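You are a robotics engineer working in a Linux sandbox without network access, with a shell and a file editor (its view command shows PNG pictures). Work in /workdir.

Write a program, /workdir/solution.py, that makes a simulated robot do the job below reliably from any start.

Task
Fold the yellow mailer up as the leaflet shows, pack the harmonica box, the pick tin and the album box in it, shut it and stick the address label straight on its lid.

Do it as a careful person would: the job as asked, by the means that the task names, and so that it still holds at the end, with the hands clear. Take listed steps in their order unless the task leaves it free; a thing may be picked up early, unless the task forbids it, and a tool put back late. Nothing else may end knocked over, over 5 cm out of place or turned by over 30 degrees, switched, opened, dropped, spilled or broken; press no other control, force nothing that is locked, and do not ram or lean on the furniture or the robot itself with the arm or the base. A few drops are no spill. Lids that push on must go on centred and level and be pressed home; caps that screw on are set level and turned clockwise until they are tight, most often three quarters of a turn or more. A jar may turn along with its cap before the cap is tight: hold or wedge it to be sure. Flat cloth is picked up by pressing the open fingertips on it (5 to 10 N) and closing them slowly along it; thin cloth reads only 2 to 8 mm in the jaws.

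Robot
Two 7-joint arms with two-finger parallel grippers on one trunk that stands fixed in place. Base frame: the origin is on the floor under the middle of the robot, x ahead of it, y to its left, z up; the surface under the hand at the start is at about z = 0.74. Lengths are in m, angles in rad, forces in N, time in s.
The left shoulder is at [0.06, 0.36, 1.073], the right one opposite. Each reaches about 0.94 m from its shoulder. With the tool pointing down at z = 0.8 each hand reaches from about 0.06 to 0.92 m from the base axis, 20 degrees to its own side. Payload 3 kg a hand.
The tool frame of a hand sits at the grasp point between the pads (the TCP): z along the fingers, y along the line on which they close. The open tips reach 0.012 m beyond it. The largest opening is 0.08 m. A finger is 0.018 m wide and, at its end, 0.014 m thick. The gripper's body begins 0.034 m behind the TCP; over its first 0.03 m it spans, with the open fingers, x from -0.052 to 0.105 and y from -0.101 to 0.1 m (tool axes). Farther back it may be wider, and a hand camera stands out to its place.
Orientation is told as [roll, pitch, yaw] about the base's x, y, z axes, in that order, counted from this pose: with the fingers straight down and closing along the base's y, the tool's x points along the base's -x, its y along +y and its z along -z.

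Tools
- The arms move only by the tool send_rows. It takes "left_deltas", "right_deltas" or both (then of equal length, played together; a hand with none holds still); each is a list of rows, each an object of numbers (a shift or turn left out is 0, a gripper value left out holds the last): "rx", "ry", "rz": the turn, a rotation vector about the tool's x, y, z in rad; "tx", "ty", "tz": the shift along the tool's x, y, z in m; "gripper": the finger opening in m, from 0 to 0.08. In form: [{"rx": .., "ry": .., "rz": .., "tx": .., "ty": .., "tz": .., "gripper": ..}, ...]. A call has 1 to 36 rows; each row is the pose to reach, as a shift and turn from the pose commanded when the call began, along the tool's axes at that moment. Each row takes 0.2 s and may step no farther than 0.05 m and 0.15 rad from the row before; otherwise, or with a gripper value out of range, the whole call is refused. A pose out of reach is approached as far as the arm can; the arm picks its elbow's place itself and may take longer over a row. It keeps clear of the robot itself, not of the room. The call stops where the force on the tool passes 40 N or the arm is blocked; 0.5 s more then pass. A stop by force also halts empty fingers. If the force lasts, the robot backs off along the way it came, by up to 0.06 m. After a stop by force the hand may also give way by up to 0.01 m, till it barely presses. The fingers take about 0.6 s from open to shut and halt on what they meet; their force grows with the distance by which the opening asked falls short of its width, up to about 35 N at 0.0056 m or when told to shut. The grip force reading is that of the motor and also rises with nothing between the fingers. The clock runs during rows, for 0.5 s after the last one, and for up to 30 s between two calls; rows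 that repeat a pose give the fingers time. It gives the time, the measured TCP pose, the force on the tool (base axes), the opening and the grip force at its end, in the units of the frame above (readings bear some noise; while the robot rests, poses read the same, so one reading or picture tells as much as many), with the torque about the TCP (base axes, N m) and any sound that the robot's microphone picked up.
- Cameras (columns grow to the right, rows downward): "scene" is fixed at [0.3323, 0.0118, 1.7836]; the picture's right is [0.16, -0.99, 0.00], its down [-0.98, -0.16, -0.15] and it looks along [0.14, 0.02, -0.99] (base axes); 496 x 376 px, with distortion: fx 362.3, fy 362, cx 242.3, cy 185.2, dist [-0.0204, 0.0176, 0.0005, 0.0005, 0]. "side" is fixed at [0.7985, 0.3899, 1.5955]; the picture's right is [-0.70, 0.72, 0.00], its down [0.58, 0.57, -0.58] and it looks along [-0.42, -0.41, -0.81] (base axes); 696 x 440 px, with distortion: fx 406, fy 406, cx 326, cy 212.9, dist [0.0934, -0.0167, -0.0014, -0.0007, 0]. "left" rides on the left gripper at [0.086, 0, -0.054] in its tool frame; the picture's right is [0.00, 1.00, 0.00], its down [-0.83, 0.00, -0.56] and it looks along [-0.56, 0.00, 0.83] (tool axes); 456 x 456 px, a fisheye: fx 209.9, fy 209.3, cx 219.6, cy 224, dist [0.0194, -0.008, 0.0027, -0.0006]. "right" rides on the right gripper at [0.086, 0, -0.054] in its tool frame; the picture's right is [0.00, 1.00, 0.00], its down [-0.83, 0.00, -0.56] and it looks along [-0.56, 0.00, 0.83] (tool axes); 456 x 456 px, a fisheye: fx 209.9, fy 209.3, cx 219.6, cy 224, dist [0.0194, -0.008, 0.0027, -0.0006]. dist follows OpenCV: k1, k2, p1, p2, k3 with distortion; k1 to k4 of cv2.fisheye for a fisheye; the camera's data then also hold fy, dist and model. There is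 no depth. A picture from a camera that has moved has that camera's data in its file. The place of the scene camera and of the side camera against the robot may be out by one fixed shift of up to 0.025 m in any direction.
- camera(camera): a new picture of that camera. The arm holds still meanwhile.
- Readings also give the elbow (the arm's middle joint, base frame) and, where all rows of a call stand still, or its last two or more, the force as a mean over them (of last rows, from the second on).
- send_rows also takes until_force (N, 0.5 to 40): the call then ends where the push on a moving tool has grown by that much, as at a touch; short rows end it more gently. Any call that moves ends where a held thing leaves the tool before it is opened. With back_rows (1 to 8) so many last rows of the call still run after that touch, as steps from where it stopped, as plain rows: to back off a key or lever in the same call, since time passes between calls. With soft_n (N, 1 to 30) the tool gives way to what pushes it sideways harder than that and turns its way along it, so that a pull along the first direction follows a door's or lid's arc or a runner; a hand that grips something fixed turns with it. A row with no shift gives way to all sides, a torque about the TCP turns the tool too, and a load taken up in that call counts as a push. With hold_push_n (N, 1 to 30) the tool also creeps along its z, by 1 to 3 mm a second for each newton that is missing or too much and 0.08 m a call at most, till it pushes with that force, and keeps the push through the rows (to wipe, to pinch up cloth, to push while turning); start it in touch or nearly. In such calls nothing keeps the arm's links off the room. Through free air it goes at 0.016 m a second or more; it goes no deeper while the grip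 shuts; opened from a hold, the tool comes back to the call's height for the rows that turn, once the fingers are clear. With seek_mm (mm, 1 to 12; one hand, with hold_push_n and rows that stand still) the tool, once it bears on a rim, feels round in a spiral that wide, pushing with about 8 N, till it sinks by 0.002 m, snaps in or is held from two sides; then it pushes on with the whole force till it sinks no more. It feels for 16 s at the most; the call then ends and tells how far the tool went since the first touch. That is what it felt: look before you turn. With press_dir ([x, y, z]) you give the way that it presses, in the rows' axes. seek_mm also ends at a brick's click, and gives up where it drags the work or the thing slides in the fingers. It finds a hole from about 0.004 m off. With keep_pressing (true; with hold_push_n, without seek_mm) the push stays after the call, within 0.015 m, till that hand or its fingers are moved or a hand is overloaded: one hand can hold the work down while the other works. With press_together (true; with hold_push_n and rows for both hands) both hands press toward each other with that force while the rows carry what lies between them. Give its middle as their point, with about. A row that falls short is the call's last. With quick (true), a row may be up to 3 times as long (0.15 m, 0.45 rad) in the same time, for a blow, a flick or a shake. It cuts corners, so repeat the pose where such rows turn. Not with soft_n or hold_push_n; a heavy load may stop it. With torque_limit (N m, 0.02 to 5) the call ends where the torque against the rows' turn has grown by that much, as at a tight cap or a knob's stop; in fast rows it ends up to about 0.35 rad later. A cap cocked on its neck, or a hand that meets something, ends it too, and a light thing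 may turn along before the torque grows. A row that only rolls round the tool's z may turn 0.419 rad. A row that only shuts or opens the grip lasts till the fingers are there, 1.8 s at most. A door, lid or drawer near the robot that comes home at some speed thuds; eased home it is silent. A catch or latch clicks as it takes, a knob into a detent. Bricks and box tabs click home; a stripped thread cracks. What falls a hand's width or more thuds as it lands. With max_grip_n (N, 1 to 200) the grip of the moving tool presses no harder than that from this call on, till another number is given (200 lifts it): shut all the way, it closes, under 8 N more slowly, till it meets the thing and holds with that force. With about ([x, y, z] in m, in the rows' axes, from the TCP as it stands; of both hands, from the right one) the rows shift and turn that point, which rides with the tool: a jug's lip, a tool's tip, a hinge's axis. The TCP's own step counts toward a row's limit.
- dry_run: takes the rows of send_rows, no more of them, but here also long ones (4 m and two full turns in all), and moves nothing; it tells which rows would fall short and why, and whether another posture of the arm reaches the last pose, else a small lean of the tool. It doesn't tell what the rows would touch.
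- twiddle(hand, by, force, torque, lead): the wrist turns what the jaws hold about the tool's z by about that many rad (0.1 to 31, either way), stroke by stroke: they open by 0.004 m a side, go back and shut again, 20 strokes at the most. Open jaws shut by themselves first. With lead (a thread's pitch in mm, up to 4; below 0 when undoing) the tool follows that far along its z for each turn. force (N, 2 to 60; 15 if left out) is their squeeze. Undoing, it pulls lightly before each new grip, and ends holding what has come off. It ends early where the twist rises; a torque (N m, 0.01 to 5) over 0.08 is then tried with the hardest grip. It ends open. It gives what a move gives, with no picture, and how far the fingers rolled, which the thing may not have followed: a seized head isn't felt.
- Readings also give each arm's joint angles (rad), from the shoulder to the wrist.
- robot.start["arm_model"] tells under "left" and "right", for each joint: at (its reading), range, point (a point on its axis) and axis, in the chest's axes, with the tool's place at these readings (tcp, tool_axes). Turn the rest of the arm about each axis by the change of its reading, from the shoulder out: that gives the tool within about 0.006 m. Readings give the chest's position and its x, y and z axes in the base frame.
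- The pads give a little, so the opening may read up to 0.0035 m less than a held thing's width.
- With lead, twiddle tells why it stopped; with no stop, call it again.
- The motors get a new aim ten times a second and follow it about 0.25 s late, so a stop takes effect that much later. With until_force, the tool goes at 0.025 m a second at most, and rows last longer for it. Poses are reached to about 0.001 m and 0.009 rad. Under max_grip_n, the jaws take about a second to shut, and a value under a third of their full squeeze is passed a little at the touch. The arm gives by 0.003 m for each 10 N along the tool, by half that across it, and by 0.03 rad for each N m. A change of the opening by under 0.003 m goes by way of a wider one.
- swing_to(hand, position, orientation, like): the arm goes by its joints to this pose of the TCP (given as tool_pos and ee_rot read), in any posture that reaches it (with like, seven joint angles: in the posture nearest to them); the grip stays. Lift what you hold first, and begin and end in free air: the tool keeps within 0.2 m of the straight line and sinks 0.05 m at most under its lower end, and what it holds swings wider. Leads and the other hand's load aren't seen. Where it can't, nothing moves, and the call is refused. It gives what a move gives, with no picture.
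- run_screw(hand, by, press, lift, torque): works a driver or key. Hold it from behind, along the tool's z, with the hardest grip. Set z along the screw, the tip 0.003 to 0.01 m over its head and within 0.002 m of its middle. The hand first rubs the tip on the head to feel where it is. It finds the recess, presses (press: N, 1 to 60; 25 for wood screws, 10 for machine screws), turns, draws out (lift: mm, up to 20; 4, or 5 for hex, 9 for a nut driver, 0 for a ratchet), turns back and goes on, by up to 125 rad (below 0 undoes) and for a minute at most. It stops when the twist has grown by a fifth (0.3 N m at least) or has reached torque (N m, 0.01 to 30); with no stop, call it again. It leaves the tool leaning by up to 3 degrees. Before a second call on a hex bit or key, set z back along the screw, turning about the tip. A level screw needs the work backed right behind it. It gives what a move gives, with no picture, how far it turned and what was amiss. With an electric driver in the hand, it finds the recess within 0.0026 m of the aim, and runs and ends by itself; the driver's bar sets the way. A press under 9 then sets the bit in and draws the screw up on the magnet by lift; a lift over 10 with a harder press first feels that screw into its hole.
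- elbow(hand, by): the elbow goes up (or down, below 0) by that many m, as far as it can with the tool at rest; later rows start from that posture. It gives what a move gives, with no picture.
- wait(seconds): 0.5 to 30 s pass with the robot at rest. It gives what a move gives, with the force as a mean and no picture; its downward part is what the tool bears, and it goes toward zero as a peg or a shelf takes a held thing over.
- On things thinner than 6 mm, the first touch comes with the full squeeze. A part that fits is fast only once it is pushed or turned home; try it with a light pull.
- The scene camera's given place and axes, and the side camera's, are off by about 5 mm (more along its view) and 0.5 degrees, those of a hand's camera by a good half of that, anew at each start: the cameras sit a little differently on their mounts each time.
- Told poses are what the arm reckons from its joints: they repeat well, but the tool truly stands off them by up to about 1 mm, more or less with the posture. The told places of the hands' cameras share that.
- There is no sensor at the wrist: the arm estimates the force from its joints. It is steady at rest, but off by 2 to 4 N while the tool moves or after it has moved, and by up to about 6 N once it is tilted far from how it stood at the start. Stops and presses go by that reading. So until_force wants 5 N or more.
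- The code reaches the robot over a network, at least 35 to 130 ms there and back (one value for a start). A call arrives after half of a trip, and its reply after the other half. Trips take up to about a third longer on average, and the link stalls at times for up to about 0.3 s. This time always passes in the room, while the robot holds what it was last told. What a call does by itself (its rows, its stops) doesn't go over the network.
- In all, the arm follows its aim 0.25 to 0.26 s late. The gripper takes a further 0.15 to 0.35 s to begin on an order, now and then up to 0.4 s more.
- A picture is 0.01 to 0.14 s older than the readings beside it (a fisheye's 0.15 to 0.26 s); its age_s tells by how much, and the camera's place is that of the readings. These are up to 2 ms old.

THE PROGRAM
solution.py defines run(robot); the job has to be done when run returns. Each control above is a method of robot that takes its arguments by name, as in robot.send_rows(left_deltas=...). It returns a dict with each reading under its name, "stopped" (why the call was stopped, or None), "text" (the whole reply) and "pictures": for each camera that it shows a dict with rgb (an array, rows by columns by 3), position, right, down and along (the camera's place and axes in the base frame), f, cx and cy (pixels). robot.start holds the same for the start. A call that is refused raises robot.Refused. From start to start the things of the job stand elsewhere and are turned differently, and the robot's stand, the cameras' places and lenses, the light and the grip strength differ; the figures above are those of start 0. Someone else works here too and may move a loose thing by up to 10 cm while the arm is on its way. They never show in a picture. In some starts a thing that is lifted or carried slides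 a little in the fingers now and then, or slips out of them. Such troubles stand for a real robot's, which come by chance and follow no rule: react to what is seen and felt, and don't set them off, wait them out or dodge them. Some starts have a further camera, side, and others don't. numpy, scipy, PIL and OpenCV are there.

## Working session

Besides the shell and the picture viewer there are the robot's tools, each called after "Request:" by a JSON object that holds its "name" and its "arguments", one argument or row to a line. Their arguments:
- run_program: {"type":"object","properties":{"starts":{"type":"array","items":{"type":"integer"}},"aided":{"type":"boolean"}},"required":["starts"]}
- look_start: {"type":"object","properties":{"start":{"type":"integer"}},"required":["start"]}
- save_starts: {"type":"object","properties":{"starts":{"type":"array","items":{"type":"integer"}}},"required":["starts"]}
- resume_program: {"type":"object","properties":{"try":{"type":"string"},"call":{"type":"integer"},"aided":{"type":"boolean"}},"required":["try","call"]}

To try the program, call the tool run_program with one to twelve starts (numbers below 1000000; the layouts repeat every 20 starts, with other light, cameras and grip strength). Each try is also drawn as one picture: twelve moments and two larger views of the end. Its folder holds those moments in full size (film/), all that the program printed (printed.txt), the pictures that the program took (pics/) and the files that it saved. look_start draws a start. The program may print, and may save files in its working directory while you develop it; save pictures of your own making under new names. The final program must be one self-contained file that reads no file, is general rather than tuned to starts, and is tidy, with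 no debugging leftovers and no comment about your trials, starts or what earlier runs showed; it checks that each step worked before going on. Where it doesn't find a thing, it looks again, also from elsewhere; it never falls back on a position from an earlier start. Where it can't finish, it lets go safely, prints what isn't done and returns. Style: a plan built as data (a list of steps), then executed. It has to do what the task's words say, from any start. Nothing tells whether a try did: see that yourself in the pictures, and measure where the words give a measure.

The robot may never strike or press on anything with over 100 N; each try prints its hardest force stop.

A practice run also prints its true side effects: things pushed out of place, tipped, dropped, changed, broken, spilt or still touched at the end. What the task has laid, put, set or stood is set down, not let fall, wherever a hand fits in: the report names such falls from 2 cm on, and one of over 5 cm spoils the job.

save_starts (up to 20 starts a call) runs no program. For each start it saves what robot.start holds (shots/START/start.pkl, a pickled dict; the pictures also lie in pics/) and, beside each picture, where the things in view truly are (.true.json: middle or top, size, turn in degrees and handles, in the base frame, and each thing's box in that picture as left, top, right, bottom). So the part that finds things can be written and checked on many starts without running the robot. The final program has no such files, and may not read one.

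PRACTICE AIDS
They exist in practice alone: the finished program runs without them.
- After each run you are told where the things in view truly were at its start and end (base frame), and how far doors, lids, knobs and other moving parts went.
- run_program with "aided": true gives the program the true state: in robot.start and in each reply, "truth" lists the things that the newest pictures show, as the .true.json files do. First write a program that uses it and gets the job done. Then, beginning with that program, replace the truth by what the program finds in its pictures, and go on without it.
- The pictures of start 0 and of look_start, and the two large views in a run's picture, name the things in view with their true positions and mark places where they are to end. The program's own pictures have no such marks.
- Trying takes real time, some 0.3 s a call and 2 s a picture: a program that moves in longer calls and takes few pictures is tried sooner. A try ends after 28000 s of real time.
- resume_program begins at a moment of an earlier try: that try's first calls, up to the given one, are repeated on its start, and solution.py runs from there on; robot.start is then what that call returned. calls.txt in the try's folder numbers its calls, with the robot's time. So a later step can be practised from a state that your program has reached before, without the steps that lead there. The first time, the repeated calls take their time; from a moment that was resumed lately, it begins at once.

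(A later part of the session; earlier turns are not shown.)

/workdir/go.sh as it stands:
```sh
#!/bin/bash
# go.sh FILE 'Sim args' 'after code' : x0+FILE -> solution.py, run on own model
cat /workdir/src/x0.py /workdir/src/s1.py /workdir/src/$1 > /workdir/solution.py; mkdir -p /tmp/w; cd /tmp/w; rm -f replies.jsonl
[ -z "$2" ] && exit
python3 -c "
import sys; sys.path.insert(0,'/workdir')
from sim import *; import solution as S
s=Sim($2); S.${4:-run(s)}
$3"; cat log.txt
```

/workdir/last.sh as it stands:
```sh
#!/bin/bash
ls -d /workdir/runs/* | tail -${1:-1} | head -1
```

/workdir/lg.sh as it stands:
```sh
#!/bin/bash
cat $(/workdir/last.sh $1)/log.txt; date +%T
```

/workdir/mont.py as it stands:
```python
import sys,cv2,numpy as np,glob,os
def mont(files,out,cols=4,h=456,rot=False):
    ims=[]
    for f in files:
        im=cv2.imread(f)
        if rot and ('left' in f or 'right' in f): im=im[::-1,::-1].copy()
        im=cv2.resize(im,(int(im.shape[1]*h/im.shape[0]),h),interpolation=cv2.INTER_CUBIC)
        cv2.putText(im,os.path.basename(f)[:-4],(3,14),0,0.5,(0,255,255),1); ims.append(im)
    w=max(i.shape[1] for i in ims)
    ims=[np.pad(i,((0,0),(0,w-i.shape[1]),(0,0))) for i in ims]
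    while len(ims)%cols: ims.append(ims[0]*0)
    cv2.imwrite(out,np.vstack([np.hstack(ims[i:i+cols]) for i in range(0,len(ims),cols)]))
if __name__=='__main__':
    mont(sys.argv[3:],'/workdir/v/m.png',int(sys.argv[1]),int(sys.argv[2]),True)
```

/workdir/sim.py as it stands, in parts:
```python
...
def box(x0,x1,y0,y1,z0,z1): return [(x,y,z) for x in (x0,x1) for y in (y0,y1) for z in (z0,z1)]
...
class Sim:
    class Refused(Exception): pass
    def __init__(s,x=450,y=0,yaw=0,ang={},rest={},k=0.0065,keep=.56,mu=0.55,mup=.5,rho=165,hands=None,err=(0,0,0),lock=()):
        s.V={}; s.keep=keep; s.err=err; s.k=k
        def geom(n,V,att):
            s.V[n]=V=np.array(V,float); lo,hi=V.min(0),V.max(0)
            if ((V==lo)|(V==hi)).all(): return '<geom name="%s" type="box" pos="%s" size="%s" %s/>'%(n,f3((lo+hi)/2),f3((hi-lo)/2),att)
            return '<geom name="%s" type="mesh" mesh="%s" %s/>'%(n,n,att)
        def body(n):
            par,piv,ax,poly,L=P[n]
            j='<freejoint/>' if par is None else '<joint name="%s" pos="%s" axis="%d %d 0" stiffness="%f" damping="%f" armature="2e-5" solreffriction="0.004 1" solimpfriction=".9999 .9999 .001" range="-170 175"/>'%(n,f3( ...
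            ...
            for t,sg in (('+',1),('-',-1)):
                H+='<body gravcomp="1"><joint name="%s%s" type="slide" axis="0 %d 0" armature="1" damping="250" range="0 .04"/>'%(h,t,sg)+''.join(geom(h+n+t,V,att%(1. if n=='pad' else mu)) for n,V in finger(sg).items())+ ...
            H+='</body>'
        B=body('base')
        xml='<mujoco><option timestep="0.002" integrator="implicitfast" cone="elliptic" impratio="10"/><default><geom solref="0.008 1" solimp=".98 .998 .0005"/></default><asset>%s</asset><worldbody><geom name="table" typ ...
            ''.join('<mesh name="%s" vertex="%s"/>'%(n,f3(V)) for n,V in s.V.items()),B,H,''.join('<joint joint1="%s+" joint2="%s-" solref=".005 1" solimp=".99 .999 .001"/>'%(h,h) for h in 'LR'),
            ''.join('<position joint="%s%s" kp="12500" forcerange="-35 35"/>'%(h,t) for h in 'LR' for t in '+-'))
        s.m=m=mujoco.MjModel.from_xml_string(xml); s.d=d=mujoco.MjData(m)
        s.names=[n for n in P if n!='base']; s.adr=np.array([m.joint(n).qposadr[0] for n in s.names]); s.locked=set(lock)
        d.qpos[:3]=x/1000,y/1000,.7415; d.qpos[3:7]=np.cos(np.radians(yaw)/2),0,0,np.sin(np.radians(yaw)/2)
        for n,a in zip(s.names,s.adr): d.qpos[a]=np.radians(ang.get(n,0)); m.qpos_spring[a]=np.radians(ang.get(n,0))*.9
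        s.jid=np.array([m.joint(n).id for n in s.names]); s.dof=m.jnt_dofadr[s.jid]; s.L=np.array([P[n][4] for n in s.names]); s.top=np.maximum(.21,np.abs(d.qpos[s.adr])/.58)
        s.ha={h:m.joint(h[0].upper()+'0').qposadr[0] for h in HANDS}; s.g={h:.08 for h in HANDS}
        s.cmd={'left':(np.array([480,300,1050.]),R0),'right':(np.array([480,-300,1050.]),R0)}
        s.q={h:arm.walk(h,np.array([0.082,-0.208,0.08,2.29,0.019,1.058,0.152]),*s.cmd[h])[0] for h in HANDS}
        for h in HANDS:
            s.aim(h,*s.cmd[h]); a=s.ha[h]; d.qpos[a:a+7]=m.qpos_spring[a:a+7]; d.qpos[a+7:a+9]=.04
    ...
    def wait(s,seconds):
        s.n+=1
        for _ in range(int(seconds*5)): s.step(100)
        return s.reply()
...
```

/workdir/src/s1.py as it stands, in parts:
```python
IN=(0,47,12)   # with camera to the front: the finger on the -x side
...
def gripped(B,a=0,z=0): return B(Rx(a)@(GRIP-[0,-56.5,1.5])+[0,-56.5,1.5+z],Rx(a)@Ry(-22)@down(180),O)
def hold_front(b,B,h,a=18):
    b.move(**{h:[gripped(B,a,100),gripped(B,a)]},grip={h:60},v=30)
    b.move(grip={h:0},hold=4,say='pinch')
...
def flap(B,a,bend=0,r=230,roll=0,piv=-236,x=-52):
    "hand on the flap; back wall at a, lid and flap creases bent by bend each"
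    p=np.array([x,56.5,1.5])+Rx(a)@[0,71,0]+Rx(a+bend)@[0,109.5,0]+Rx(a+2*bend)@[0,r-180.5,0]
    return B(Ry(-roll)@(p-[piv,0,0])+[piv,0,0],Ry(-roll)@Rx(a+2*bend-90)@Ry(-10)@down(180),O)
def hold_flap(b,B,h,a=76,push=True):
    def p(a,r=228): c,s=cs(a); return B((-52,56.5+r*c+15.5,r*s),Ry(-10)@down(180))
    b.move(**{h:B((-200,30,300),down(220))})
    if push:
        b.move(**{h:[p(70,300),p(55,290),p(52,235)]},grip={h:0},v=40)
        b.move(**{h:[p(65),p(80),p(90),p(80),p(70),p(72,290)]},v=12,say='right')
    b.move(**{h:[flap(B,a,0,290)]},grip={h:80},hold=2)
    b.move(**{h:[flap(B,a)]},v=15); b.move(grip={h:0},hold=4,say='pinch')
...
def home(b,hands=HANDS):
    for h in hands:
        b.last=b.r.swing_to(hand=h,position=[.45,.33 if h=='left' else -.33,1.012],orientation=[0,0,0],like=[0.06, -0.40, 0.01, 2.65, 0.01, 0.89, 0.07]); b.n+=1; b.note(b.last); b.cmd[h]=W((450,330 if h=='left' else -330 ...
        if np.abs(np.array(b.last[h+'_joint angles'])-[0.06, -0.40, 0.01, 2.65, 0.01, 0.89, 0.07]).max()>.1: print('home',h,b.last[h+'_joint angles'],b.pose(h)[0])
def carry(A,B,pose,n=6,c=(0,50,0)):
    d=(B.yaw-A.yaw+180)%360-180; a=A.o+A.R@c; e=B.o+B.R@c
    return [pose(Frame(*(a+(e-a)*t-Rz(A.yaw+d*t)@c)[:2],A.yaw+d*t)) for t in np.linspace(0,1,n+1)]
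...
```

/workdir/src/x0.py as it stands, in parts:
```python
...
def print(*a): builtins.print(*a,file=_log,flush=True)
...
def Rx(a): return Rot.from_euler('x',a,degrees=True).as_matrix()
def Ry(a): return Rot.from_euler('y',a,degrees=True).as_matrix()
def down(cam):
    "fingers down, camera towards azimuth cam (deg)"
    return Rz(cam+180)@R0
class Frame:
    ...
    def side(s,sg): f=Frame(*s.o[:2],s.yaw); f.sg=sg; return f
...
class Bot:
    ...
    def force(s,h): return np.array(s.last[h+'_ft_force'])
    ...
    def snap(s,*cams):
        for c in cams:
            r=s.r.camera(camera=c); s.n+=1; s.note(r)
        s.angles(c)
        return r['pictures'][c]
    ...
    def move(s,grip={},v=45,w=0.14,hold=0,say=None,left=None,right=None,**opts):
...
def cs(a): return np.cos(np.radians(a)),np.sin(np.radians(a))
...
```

Request:
{"name": "resume_program", "arguments": {
  "try": "023_start0",
  "call": 186,
  "aided": true
}}

```text
start 0: the program ran to its end; ended at 604 s after 54 calls; force stops 0; side effects: none; picture: runs/024_start0/film.png
truly, at the start (base frame, m): yellow mailer middle [0.486, 0.079, 0.742], turned 138.0 degrees; harmonica box middle [0.305, -0.247, 0.75], turned 3.0 degrees; yellow mailer inside top [0.483, 0.076, 0.743], turned 138.0 degrees; pick tin middle [0.629, -0.18, 0.748], turned 91.0 degrees; album box middle [0.439, -0.325, 0.748], turned 93.0 degrees; address label middle [0.527, 0.345, 0.815], turned -90.0 degrees; yellow mailer right front ear middle [0.465, 0.22, 0.742], turned to -0.0 degrees (shut 90.0, open 0.0); yellow mailer front wall middle [0.548, 0.147, 0.742], turned to -0.0 degrees (shut 90.0, open 0.0); yellow mailer right outer wall middle [0.394, 0.162, 0.742], turned to 0.0 degrees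 (shut 90.0, open 0.0); label feeder middle [0.566, 0.345, 0.777], turned -90.0 degrees; yellow mailer right wall top middle [0.365, 0.188, 0.742], turned to -0.0 degrees (shut 90.0, open 0.0); yellow mailer right inner wall middle [0.337, 0.214, 0.742], turned to -0.0 degrees (shut 90.0, open 0.0); yellow mailer right back ear middle [0.344, 0.086, 0.742], turned to -0.0 degrees (shut 90.0, open 0.0); yellow mailer left front ear middle [0.628, 0.072, 0.742], turned to -0.0 degrees (shut 90.0, open 0.0); yellow mailer back wall middle [0.424, 0.011, 0.742], turned to -0.0 degrees (shut 90.0, open 0.0); yellow mailer left outer wall middle [0.578, -0.004, 0.742], turned to 0.0 degrees (shut 90.0, open 0.0)
truly, at the end (base frame, m): yellow mailer middle [0.493, -0.129, 0.741], turned -90.0 degrees; harmonica box middle [0.63, -0.28, 0.75], turned 90.0 degrees; yellow mailer inside top [0.497, -0.129, 0.743], turned -90.0 degrees; pick tin middle [0.629, -0.18, 0.748], turned 91.0 degrees; album box middle [0.71, -0.27, 0.748], turned 90.0 degrees; address label middle [0.491, 0.325, 0.781], turned -89.0 degrees; yellow mailer right lid wing middle [0.555, -0.233, 0.867], turned to 0.3 degrees (shut 90.0, open 0.0); yellow mailer right wall top middle [0.493, -0.215, 0.813], turned to 87.2 degrees (shut 90.0, open 0.0); yellow mailer tuck flap middle [0.559, -0.129, 0.954], turned to -0.1 degrees (shut 90.0, open 0.0); label feeder middle [0.566, 0.345, 0.777], turned -90.0 degrees; yellow mailer right outer wall middle [0.493, -0.218, 0.777], turned to 89.6 degrees (shut 90.0, open 0.0); yellow mailer right inner wall middle [0.493, -0.211, 0.778], turned to 92.2 degrees (shut 90.0, open 0.0); yellow mailer lid middle [0.555, -0.129, 0.867], turned to -0.2 degrees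 (shut 90.0, open 0.0); yellow mailer right back ear middle [0.526, -0.215, 0.777], turned to 89.5 degrees (shut 90.0, open 0.0); folded blue t-shirt middle [0.4, 0.51, 0.771], turned -89.0 degrees; yellow mailer front wall middle [0.437, -0.13, 0.777], turned to 90.4 degrees (shut 90.0, open 0.0)
truly, parts that move: yellow mailer right front ear turns from 90 (shut) to 0 (open) degrees: -0 at the start, -0 to 90 on the way, 89.5 at the end; yellow mailer front wall turns from 90 (shut) to 0 (open) degrees: -0 at the start, -0 to 90.6 on the way, 90.4 at the end; yellow mailer right outer wall turns from 90 (shut) to 0 (open) degrees: 0 at the start, 0 to 90.4 on the way, 89.6 at the end; yellow mailer right wall top turns from 90 (shut) to 0 (open) degrees: -0 at the start, -0 to 88.5 on the way, 87.2 at the end; yellow mailer right inner wall turns from 90 (shut) to 0 (open) degrees: -0 at the start, -0 to 120.5 on the way, 92.2 at the end; yellow mailer right back ear turns from 90 (shut) to 0 (open) degrees: -0 at the start, -0 to 89.5 on the way, 89.5 at the end; yellow mailer left front ear turns from 90 (shut) to 0 (open) degrees: -0 at the start, -0 to 91 on the way, 89.5 at the end; yellow mailer back wall turns from 90 (shut) to 0 (open) degrees: -0 at the start, -0 to 90.8 on the way, 87.4 at the end
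```

```bash
cd /workdir && ./lg.sh | cut -c1-200
```

```text
  # 1 bw=89 fw=91 lfe=91 riw=107 row=90 rwt=72 tf=1 box=(489,-18,0)/-90/0
3 press r e(-1,1,2) F(1,0,7) l=1 riw=103 rwt=76 box=(490,-17,0)/-90/0
4 press r e(-1,1,5) F(0,-1,14) riw=99 rwt=80
   >> ['heard: click, click']
5 press r e(-1,1,7) F(1,-2,19) riw=93 rwt=88
6 press r e(-2,1,9) F(2,-4,23) riw=92 rwt=88
7 up lbe=83 rwt=87 box=(490,-18,0)/-90/0
9 carry l=0 tf=0 box=(492,-129,0)/-90/0
17 pinch rg3 box=(493,-129,2)/-90/2
18 lift low=10 box=(500,-142,42)/-90/27
21 down lbe=86 liw=6 low=51 lwt=7 l=-2 box=(498,-132,4)/-90/3
  # 22 box=(498,-132,4)/-89/3
23 arc lbe=89 liw=5 low=88 lwt=5 box=(498,-131,2)/-90/2
24 lean low=89 l=-4 box=(498,-130,2)/-89/2
25 open liw=12 low=90 lwt=33 l=-5 box=(498,-131,0)/-89/0
26 roll lbe=90 lwt=38 box=(498,-131,0)/-89/1
27 roll liw=11 lwt=62 box=(498,-130,0)/-89/0
28 roll bw=84 lbe=89 liw=26 low=88 lwt=91 box=(499,-130,0)/-90/0
29 roll liw=57 box=(499,-129,0)/-90/0
30 roll lfe=90 liw=80 low=89 lwt=86
31 shut l e(0,1,3) F(1,1,9) liw=110 low=90 lwt=70 box=(500,-129,0)/-90/0
33 ease liw=81 low=88 lwt=68 box=(500,-129,0)/-90/1
34 right bw=88 lfe=91 l=5 box=(496,-129,0)/-90/0
35 near bw=87 lfe=90 liw=106 low=90 lwt=70 box=(495,-129,0)/-90/0
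36 shut lg9 liw=110 box=(495,-130,0)/-90/0
0.0092 7.2
37 press l e(0,1,4) F(-4,-2,9) lbe=90 liw=102 lwt=78
38 press l e(0,1,5) F(-6,-1,11) liw=100 lwt=80 box=(495,-131,0)/-90/0
   >> ['heard: click, click']
39 press l e(0,1,8) F(-5,-3,17)
40 press l e(0,1,10) F(-7,-5,22)
41 open liw=99 l=4 box=(492,-129,0)/-90/0
42 press l e(2,0,8) F(-3,-4,20) liw=92 lwt=89
44 open box=(491,-129,0)/-90/0
45 back l=0 box=(491,-130,0)/-90/0
46 up box=(493,-129,0)/-90/0
  # 48 box=(493,-130,0)/-90/0
50 free box=(493,-129,0)/-90/0
  # 54 rbe=90
17:01:32
```

```bash
cd /workdir
python3 mont.py 2 420 $(ls runs/024_start0/pics/*.png | tail -4)
```

```text
(no output)
```

View /workdir/v/m.png

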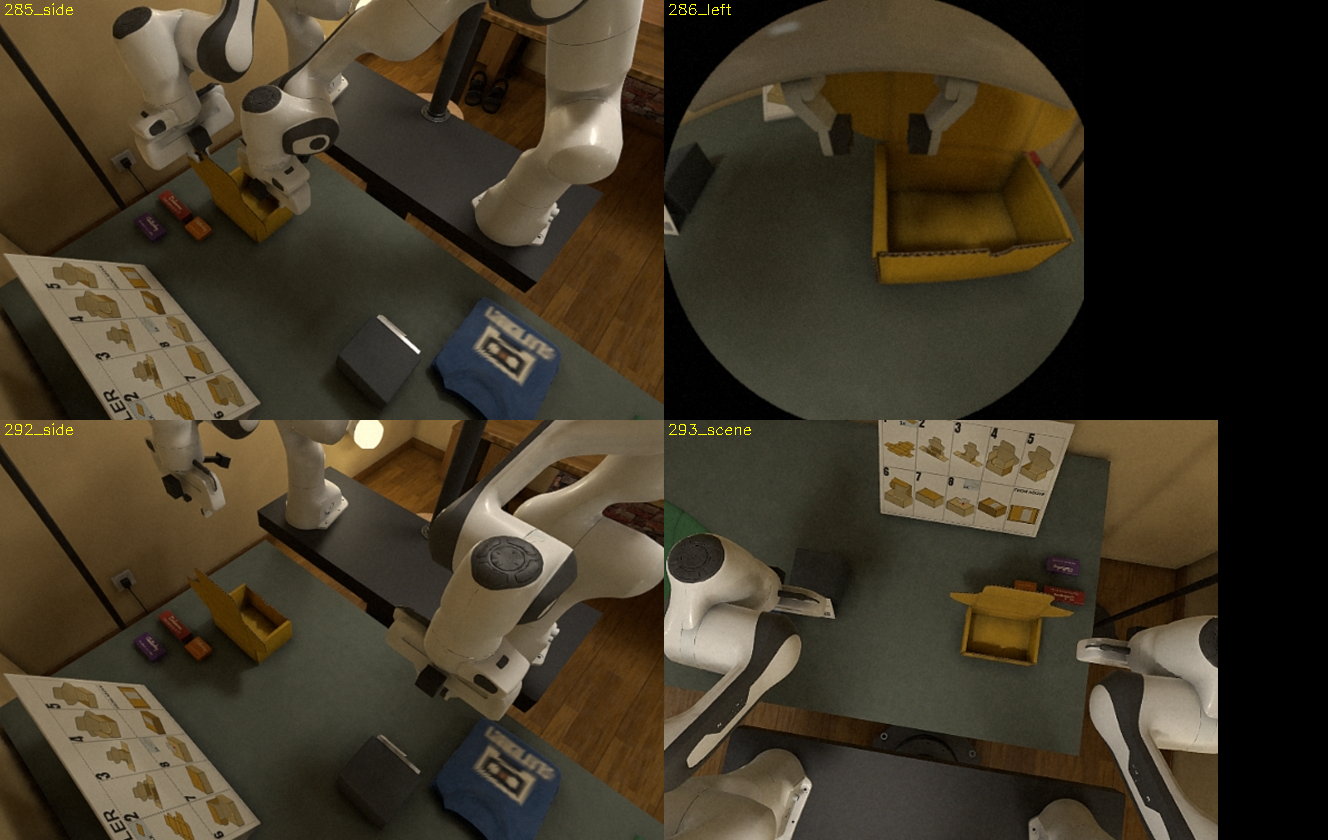

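```bash
cd /workdir
cat >> src/s1.py <<'E'
def wing(b,B,h,w,to=166):
    S=Ry(25)@down(-90)
    def p(e,r=48,z=142): c,s=cs(e); return B((77+r*c+11*s,61+r*-s+11*c,z),S,IN)
    b.move(**{w:[B((190,-10,170),S,IN),p(-25,100),p(-20,52)],h:flap(B,88)},grip={w:80})
    b.move(**{w:[p(e,r) for e,r in np.linspace((0,52),(to,44),8)]},v=7,say='wing'); b.wait(5); b.snap('side')
    b.move(**{w:[p(to-25),p(to-50),p(to-80),B((190,-10,190),S,IN)]},v=10,say='off')
def bend_lid(b,B,h,w,to=95):
    def p(a,f=0,up=0): return B(np.array([-45,60,72.5+up])+Rx(-a)@[0,0,109.5]+Rx(f)@[0,0,50],Rx(f)@Ry(-5)@down(180),O)
    b.move(**{w:p(3,-3,70)},grip={w:70}); b.move(**{w:p(3,-3)},v=15); b.move(grip={w:0},hold=4,say='pinch')
    b.move(**{w:[p(a) for a in np.linspace(10,to,8)]},v=6,say='bend'); b.wait(5); b.snap('side')
    b.move(**{w:[p(a) for a in np.linspace(to,52,4)]},v=8,say='back')
    b.move(grip={w:50},hold=3); b.move(**{w:p(52,0,70)},say='off')
def shut(b,B,h,w):
    def A(y,z,t,at=(0,-54,12)): return B((0,y,z),Rx(-t)@down(180),at)
    def lid(a,s,t,at=(0,-40,12)): c,n=cs(a); return A(57.5-s*n+1.5*c,72.5+s*c+1.5*n,t,at)
    def G(y,z,t=25): return B((0,y,z),Rx(t)@down(-90),(-8.5,0,12))
    b.move(**{h:[A(190,230,20),A(175,160,45)],w:G(-140,200,10)},grip={h:80,w:50})
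    b.move(**{h:[A(135,155,45),A(70,165,45),lid(20,88,50,(0,-54,12)),lid(35,78,50),lid(45,69,50)]},v=4,say='lid'); b.snap('side')
    b.move(**{w:[G(-75,175),G(-70,150)]},v=15)
    b.move(**{w:[G(-66,128),G(-56,112),G(-44,101)]},v=4,say='flap'); b.snap('side')
    b.move(**{w:G(-45,92),h:lid(54,71,42)},v=2,say='tip'); b.snap('side')
    b.move(**{w:G(-49,82),h:lid(66,74,30)},v=2,say='in'); b.snap('side')
    b.move(**{w:[G(-75,90),G(-140,160)]},v=10,say='away')
    b.move(**{h:[lid(78,78,15),lid(90,80,0)]},v=2,say='down'); b.snap('side')
    b.move(**{h:lid(93,80,0)},v=1,say='press'); b.wait(6); b.snap('side')
    b.move(**{h:A(-20,160,0)},v=5,say='off'); b.snap('side'); b.wait(20); b.snap('side')
E
python3 - <<'E'
s=open('/workdir/sim.py').read()
s=s.replace("lock=()):","lock=(),load=0):").replace("        s.names=[n for n in P","        m.body_mass[1]+=load/1000\n        s.names=[n for n in P")
open('/workdir/sim.py','w').write(s)
s=open('/workdir/src/e9.py').read()
open('/workdir/src/s1.py','a').write(s[:s.index('def run')])
open('/workdir/src/e11.py','w').write('''def put(b,name,B,x,y,cam,tilt,z,hgt,grip=6):
    t=b.T[name]; yaw=(t['yaw']-B.yaw-cam+90)%180-90+B.yaw+cam
    I=Frame(t['centre'][0]*1000,t['centre'][1]*1000,yaw); D=down(0); Q=Rx(tilt)@down(cam)
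    b.move(right=[I((0,0,120),D),I((0,0,hgt-grip),D)],grip={'right':70},v=30)
    b.move(grip={'right':0},hold=4,say='grip'); g=b.last['right_gripper_width']*1000
    b.move(right=[I((0,0,115),D),B((x,y-75*np.tan(np.radians(tilt)),115),Q)],v=25,say='over'); b.wait(1); print('load',b.force('right'))
    b.move(right=B((x,y,z),Q),v=10,say='in')
    b.move(grip={'right':g+7},hold=4,say='drop'); b.move(right=B((x,y-90*np.tan(np.radians(tilt)),130),Q),v=20,say='out'); b.snap('right'); print(name,b.T[name]['centre'],b.T[name]['yaw'])
def run(robot,sim=False):
    b=Bot(robot); b.snap('side'); B=b.F=b.box(); L,R='left','right'; M=B.side(-1); home(b)
    for F,h,w in ((M,R,L),(B,L,R)):
        hold_flap(b,F,h,87,False); wing(b,F,h,w)
        b.move(grip={h:60},hold=3); b.move(**{h:[flap(F,90,0,300),F((-250,0,290),down(240))]},say='free'); home(b)
    b.snap('side'); B=b.F=b.box(); hold_front(b,B.side(-1),R,0); D=b.F=Frame(470,-40,0)
    b.move(right=carry(B,D,lambda F:gripped(F.side(-1),0,3),c=(0,0,0))+[gripped(D.side(-1),0)],v=20,say='carry')
    bend_lid(b,D,R,L); home(b,[L])
    b.move(grip={R:30},hold=3); b.move(right=[gripped(D.side(-1),0,90),D((100,-200,200),down(-90))],say='free'); b.snap('side'); B=b.F=b.box()
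    if not sim:
        b.snap('scene','right')
        put(b,'pick tin',B,25,0,-90,0,29.5,16); put(b,'album box',B,-25,2,-90,0,29.5,16); put(b,'harmonica box',B,0,0,180,13,40,20,8)
    home(b); b.snap('side'); shut(b,b.box(),L,R)
''')
E
time ./go.sh e11.py "493,-129,-90,ang=dict(fw=90,bw=88,rfe=90,rbe=90,lfe=90,lbe=90,row=90,rwt=90,riw=90,low=90,lwt=90,liw=90),lock='lr',load=90" "s.sheet([(90,0)],4,sel=[0,*range(-8,-1)],sc=.9,W=330,Hh=260,c=(-89,0,100))" "run(s,1)" | cut -c1-200
```

```text
  # 1 bw=87 fw=88 lbe=90 lfe=90 liw=96 low=89 lwt=80 rbe=90 rfe=90 riw=96 row=89 rwt=80 box=(493,-129,0)/-90/0
4  liw=93 riw=93 {base:riw 299.4, base:liw 299.4, rfe:riw 26.7, lfe:liw 26.7, rbe:riw 29.5, lbe:liw 29.5}
5  liw=91 riw=91 {base:riw 245.9, base:liw 245.9, rfe:riw 23.3, lfe:liw 23.3, rbe:riw 25.3, lbe:liw 25.3}
6  liw=90 lwt=82 riw=90 rwt=82 {base:riw 196.7, base:liw 196.7, rfe:riw 19.8, lfe:liw 19.8, rbe:riw 21.5, lbe:liw 21.5}
7 pinch rg2 liw=89 riw=89 {base:riw 167.0, base:liw 167.0, rfe:riw 17.6, lfe:liw 17.6, rbe:riw 19.2, lbe:liw 19.2}
8  liw=87 lwt=83 l=2 riw=87 rwt=83 {base:riw 139.0, base:liw 139.0, rfe:riw 15.2, lfe:liw 15.2, rbe:riw 16.6, lbe:liw 16.6}
9 wing liw=86 llw=164 l=0 riw=86 tf=2 box=(489,-131,0)/-90/0 {base:riw 83.6, base:liw 83.6, rfe:riw 9.3, lfe:liw 9.3, rbe:riw 10.3, lbe:liw 10.3}
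  # 11 box=(490,-130,0)/-90/0
12 off llw=96 l=2 tf=0 box=(491,-129,0)/-90/0 {base:riw 43.6, base:liw 42.2}
13  l=0 {base:riw 42.2, base:liw 42.0}
14 free {base:riw 42.1, base:liw 42.0}
17  {base:riw 41.9, base:liw 41.9}
18  {base:riw 41.9, base:liw 41.9}
19  {base:riw 41.9, base:liw 41.9}
20 pinch lg2  {base:riw 42.0, base:liw 42.1}
21  l=2 {base:riw 42.0, base:liw 42.1}
22 wing l=0 rlw=165 tf=2 box=(488,-128,0)/-90/0 {base:riw 47.6, base:liw 42.0}
  # 24 box=(489,-128,0)/-90/0
25 off l=2 rlw=96 tf=0 box=(490,-129,0)/-90/0 {base:riw 42.2, base:liw 42.4}
26  l=0 {base:riw 42.0, base:liw 41.7}
27 free {base:riw 42.0, base:liw 41.7}
31  r e(0,-1,48) F(0,1,11) bw=82 fw=83 l=43 rlw=100 box=(495,-129,21)/-90/22 {base:riw 47.7, base:liw 47.7, rbe:riw 9.2, lbe:liw 9.0, Rbody:rlw 35.2, Rf:fw 10.3, rbe:rwt 16.2, lbe:lwt 16.4}
   >> ['FORCE STOP right row 14']
32 pinch r e(0,2,5) F(0,6,25) rg8 fw=82 l=29 rlw=103 box=(471,-129,22)/-90/23 {base:riw 39.1, base:liw 38.4, rfe:rwt 33.7, rfe:riw 8.5, lfe:lwt 33.7, lfe:liw 8.5, Rbody:rlw 36.3, rbe:rwt 35.9, rbe:riw
33 carry r e(-102,-99,56) F(7,0,16) box=(468,-129,23)/-90/24 {base:riw 33.1, base:liw 33.0, rfe:rwt 34.7, rfe:riw 8.8, lfe:lwt 34.7, lfe:liw 8.8, Rbody:rlw 45.4, rbe:rwt 37.7, rbe:riw 9.6, lbe:lwt 37.
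   >> ['FORCE STOP right row 0']
34  rlw=107 {base:riw 34.7, base:liw 34.7, rfe:rwt 35.6, rfe:riw 9.1, lfe:lwt 35.6, lfe:liw 9.1, Rbody:rlw 23.6, rbe:rwt 37.3, rbe:riw 9.6, lbe:lwt 37.4, lbe:liw 9.6}
35  l=28 rlw=109 box=(467,-129,22)/-90/24 {base:riw 35.3, base:liw 35.3, rfe:rwt 35.4, rfe:riw 9.1, lfe:lwt 35.4, lfe:liw 9.1, Rbody:rlw 21.0, rbe:rwt 34.3, rbe:riw 9.4, lbe:lwt 34.3, lbe:liw 9.4}
36 pinch rlw=111 box=(467,-129,22)/-90/23 {base:riw 36.1, base:liw 36.1, rfe:rwt 33.7, rfe:riw 8.8, lfe:lwt 33.7, lfe:liw 8.7, Rbody:rlw 19.4, rbe:rwt 30.8, rbe:riw 9.2, lbe:lwt 30.8, lbe:liw 9.2}
37 bend l=9 rlw=113 box=(485,-136,19)/-90/10 {base:riw 43.3, base:liw 43.3, rfe:rwt 29.5, rfe:riw 8.2, lfe:lwt 29.5, lfe:liw 8.2, Rbody:rlw 18.0, rbe:rwt 38.2, rbe:riw 9.6, lbe:lwt 38.2, lbe:liw 9.7}
  # 39 rlw=111 box=(485,-138,18)/-90/11
40 back {base:riw 42.2, base:liw 42.3, Rbody:rlw 0.6}
41  fw=83 {base:riw 42.2, base:liw 42.3, Rbody:rlw 0.6}
42 off {base:riw 42.3, base:liw 42.3, Rbody:rlw 0.6}
44  r e(-2,0,-5) F(0,0,0) l=10 rlw=103 box=(505,-126,0)/-76/0 {base:riw 42.3, base:liw 42.3, Rbody:rlw 0.9}
45 free r e(4,0,-15) F(0,0,0) bw=83 l=9 rlw=95 box=(540,-29,0)/-36/0 {base:riw 46.0, base:liw 46.6, rfe:riw 7.4, lfe:liw 7.1, Rbody:rlw 2.9, Rbody:tf 0.2}
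50  llw=95 {base:riw 42.4, base:liw 42.4}
51 lid l=21 {base:riw 45.5, base:liw 45.6}
52 lid bw=84 l=41 box=(528,-45,0)/-36/0 {base:riw 42.7, base:liw 42.7}
54  l=40 {base:riw 41.8, base:liw 41.8}
55 flap r e(0,-12,12) F(0,-5,5) llw=97 l=82 rlw=97 tf=-1 box=(531,-41,29)/-36/32 {base:riw 42.7, base:liw 42.6, Rblock:tf 39.8, Lf:bw 39.5}
   >> ['FORCE STOP right row 15']
57 tip l e(0,13,-9) F(0,8,-3) r e(0,-3,4) F(0,-14,17) llw=102 l=103 rlw=102 tf=-54 box=(531,-41,27)/-36/29 {base:riw 45.0, base:liw 44.9, Lf:bw 26.7, Rblock:tf 27.4, base:rlw 6.6, base:llw 6.3, Rf:fw 
59 in l e(0,12,-7) F(0,6,2) r e(0,-3,2) F(0,-12,12) bw=83 fw=86 tf=-69 box=(534,-37,18)/-36/19 {base:rlw 10.2, base:llw 9.9, base:riw 43.5, base:liw 43.5, Rf:fw 6.6, Lf:bw 13.8, Rblock:tf 25.0, rbe:ri
61 away r e(0,3,-1) F(0,0,0) llw=96 l=79 rlw=96 tf=-30 box=(543,-24,0)/-36/0 {base:riw 42.8, base:liw 42.8, Rblock:tf 8.0, rbe:riw 7.2, lbe:liw 7.2}
62 down l e(0,10,-6) F(0,1,5) llw=101 l=100 rlw=101 tf=-39 box=(542,-26,1)/-36/1 {base:riw 44.7, base:liw 43.1, Lf:l 7.8, rbe:riw 7.0, lbe:liw 6.8}
64 press l e(0,11,-4) F(0,2,12) bw=84 tf=-46 box=(542,-26,0)/-36/0 {base:riw 42.8, base:liw 42.7, Lf:l 9.5, rbe:riw 7.1, lbe:liw 7.0}
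  # 66 fw=84 l=101
67 off l e(0,10,-8) F(0,0,0) llw=96 l=62 rlw=96 tf=-26 {base:riw 43.7, base:liw 43.7, Lf:l 5.9, Lbody:tf 0.2}
real	0m23.478s
user	0m23.324s
sys	0m0.125s
```

```bash
cd /workdir && ls && wc -l src/* sim.py
```

```text
arm.py
barm.py
camt.py
go.sh
kin.py
last.sh
lg.sh
mont.py
pics
runs
shots
sim.py
solution.py
src
start0
tools_truth.py
v
   28 src/base0.py
   16 src/e1.py
    4 src/e10.py
   21 src/e11.py
   12 src/e2.py
    3 src/e3.py
    5 src/e4.py
   10 src/e5.py
    5 src/e6.py
   12 src/e7.py
   11 src/e8.py
   23 src/e9.py
  157 src/s1.py
   93 src/x0.py
  158 sim.py
  558 total
```

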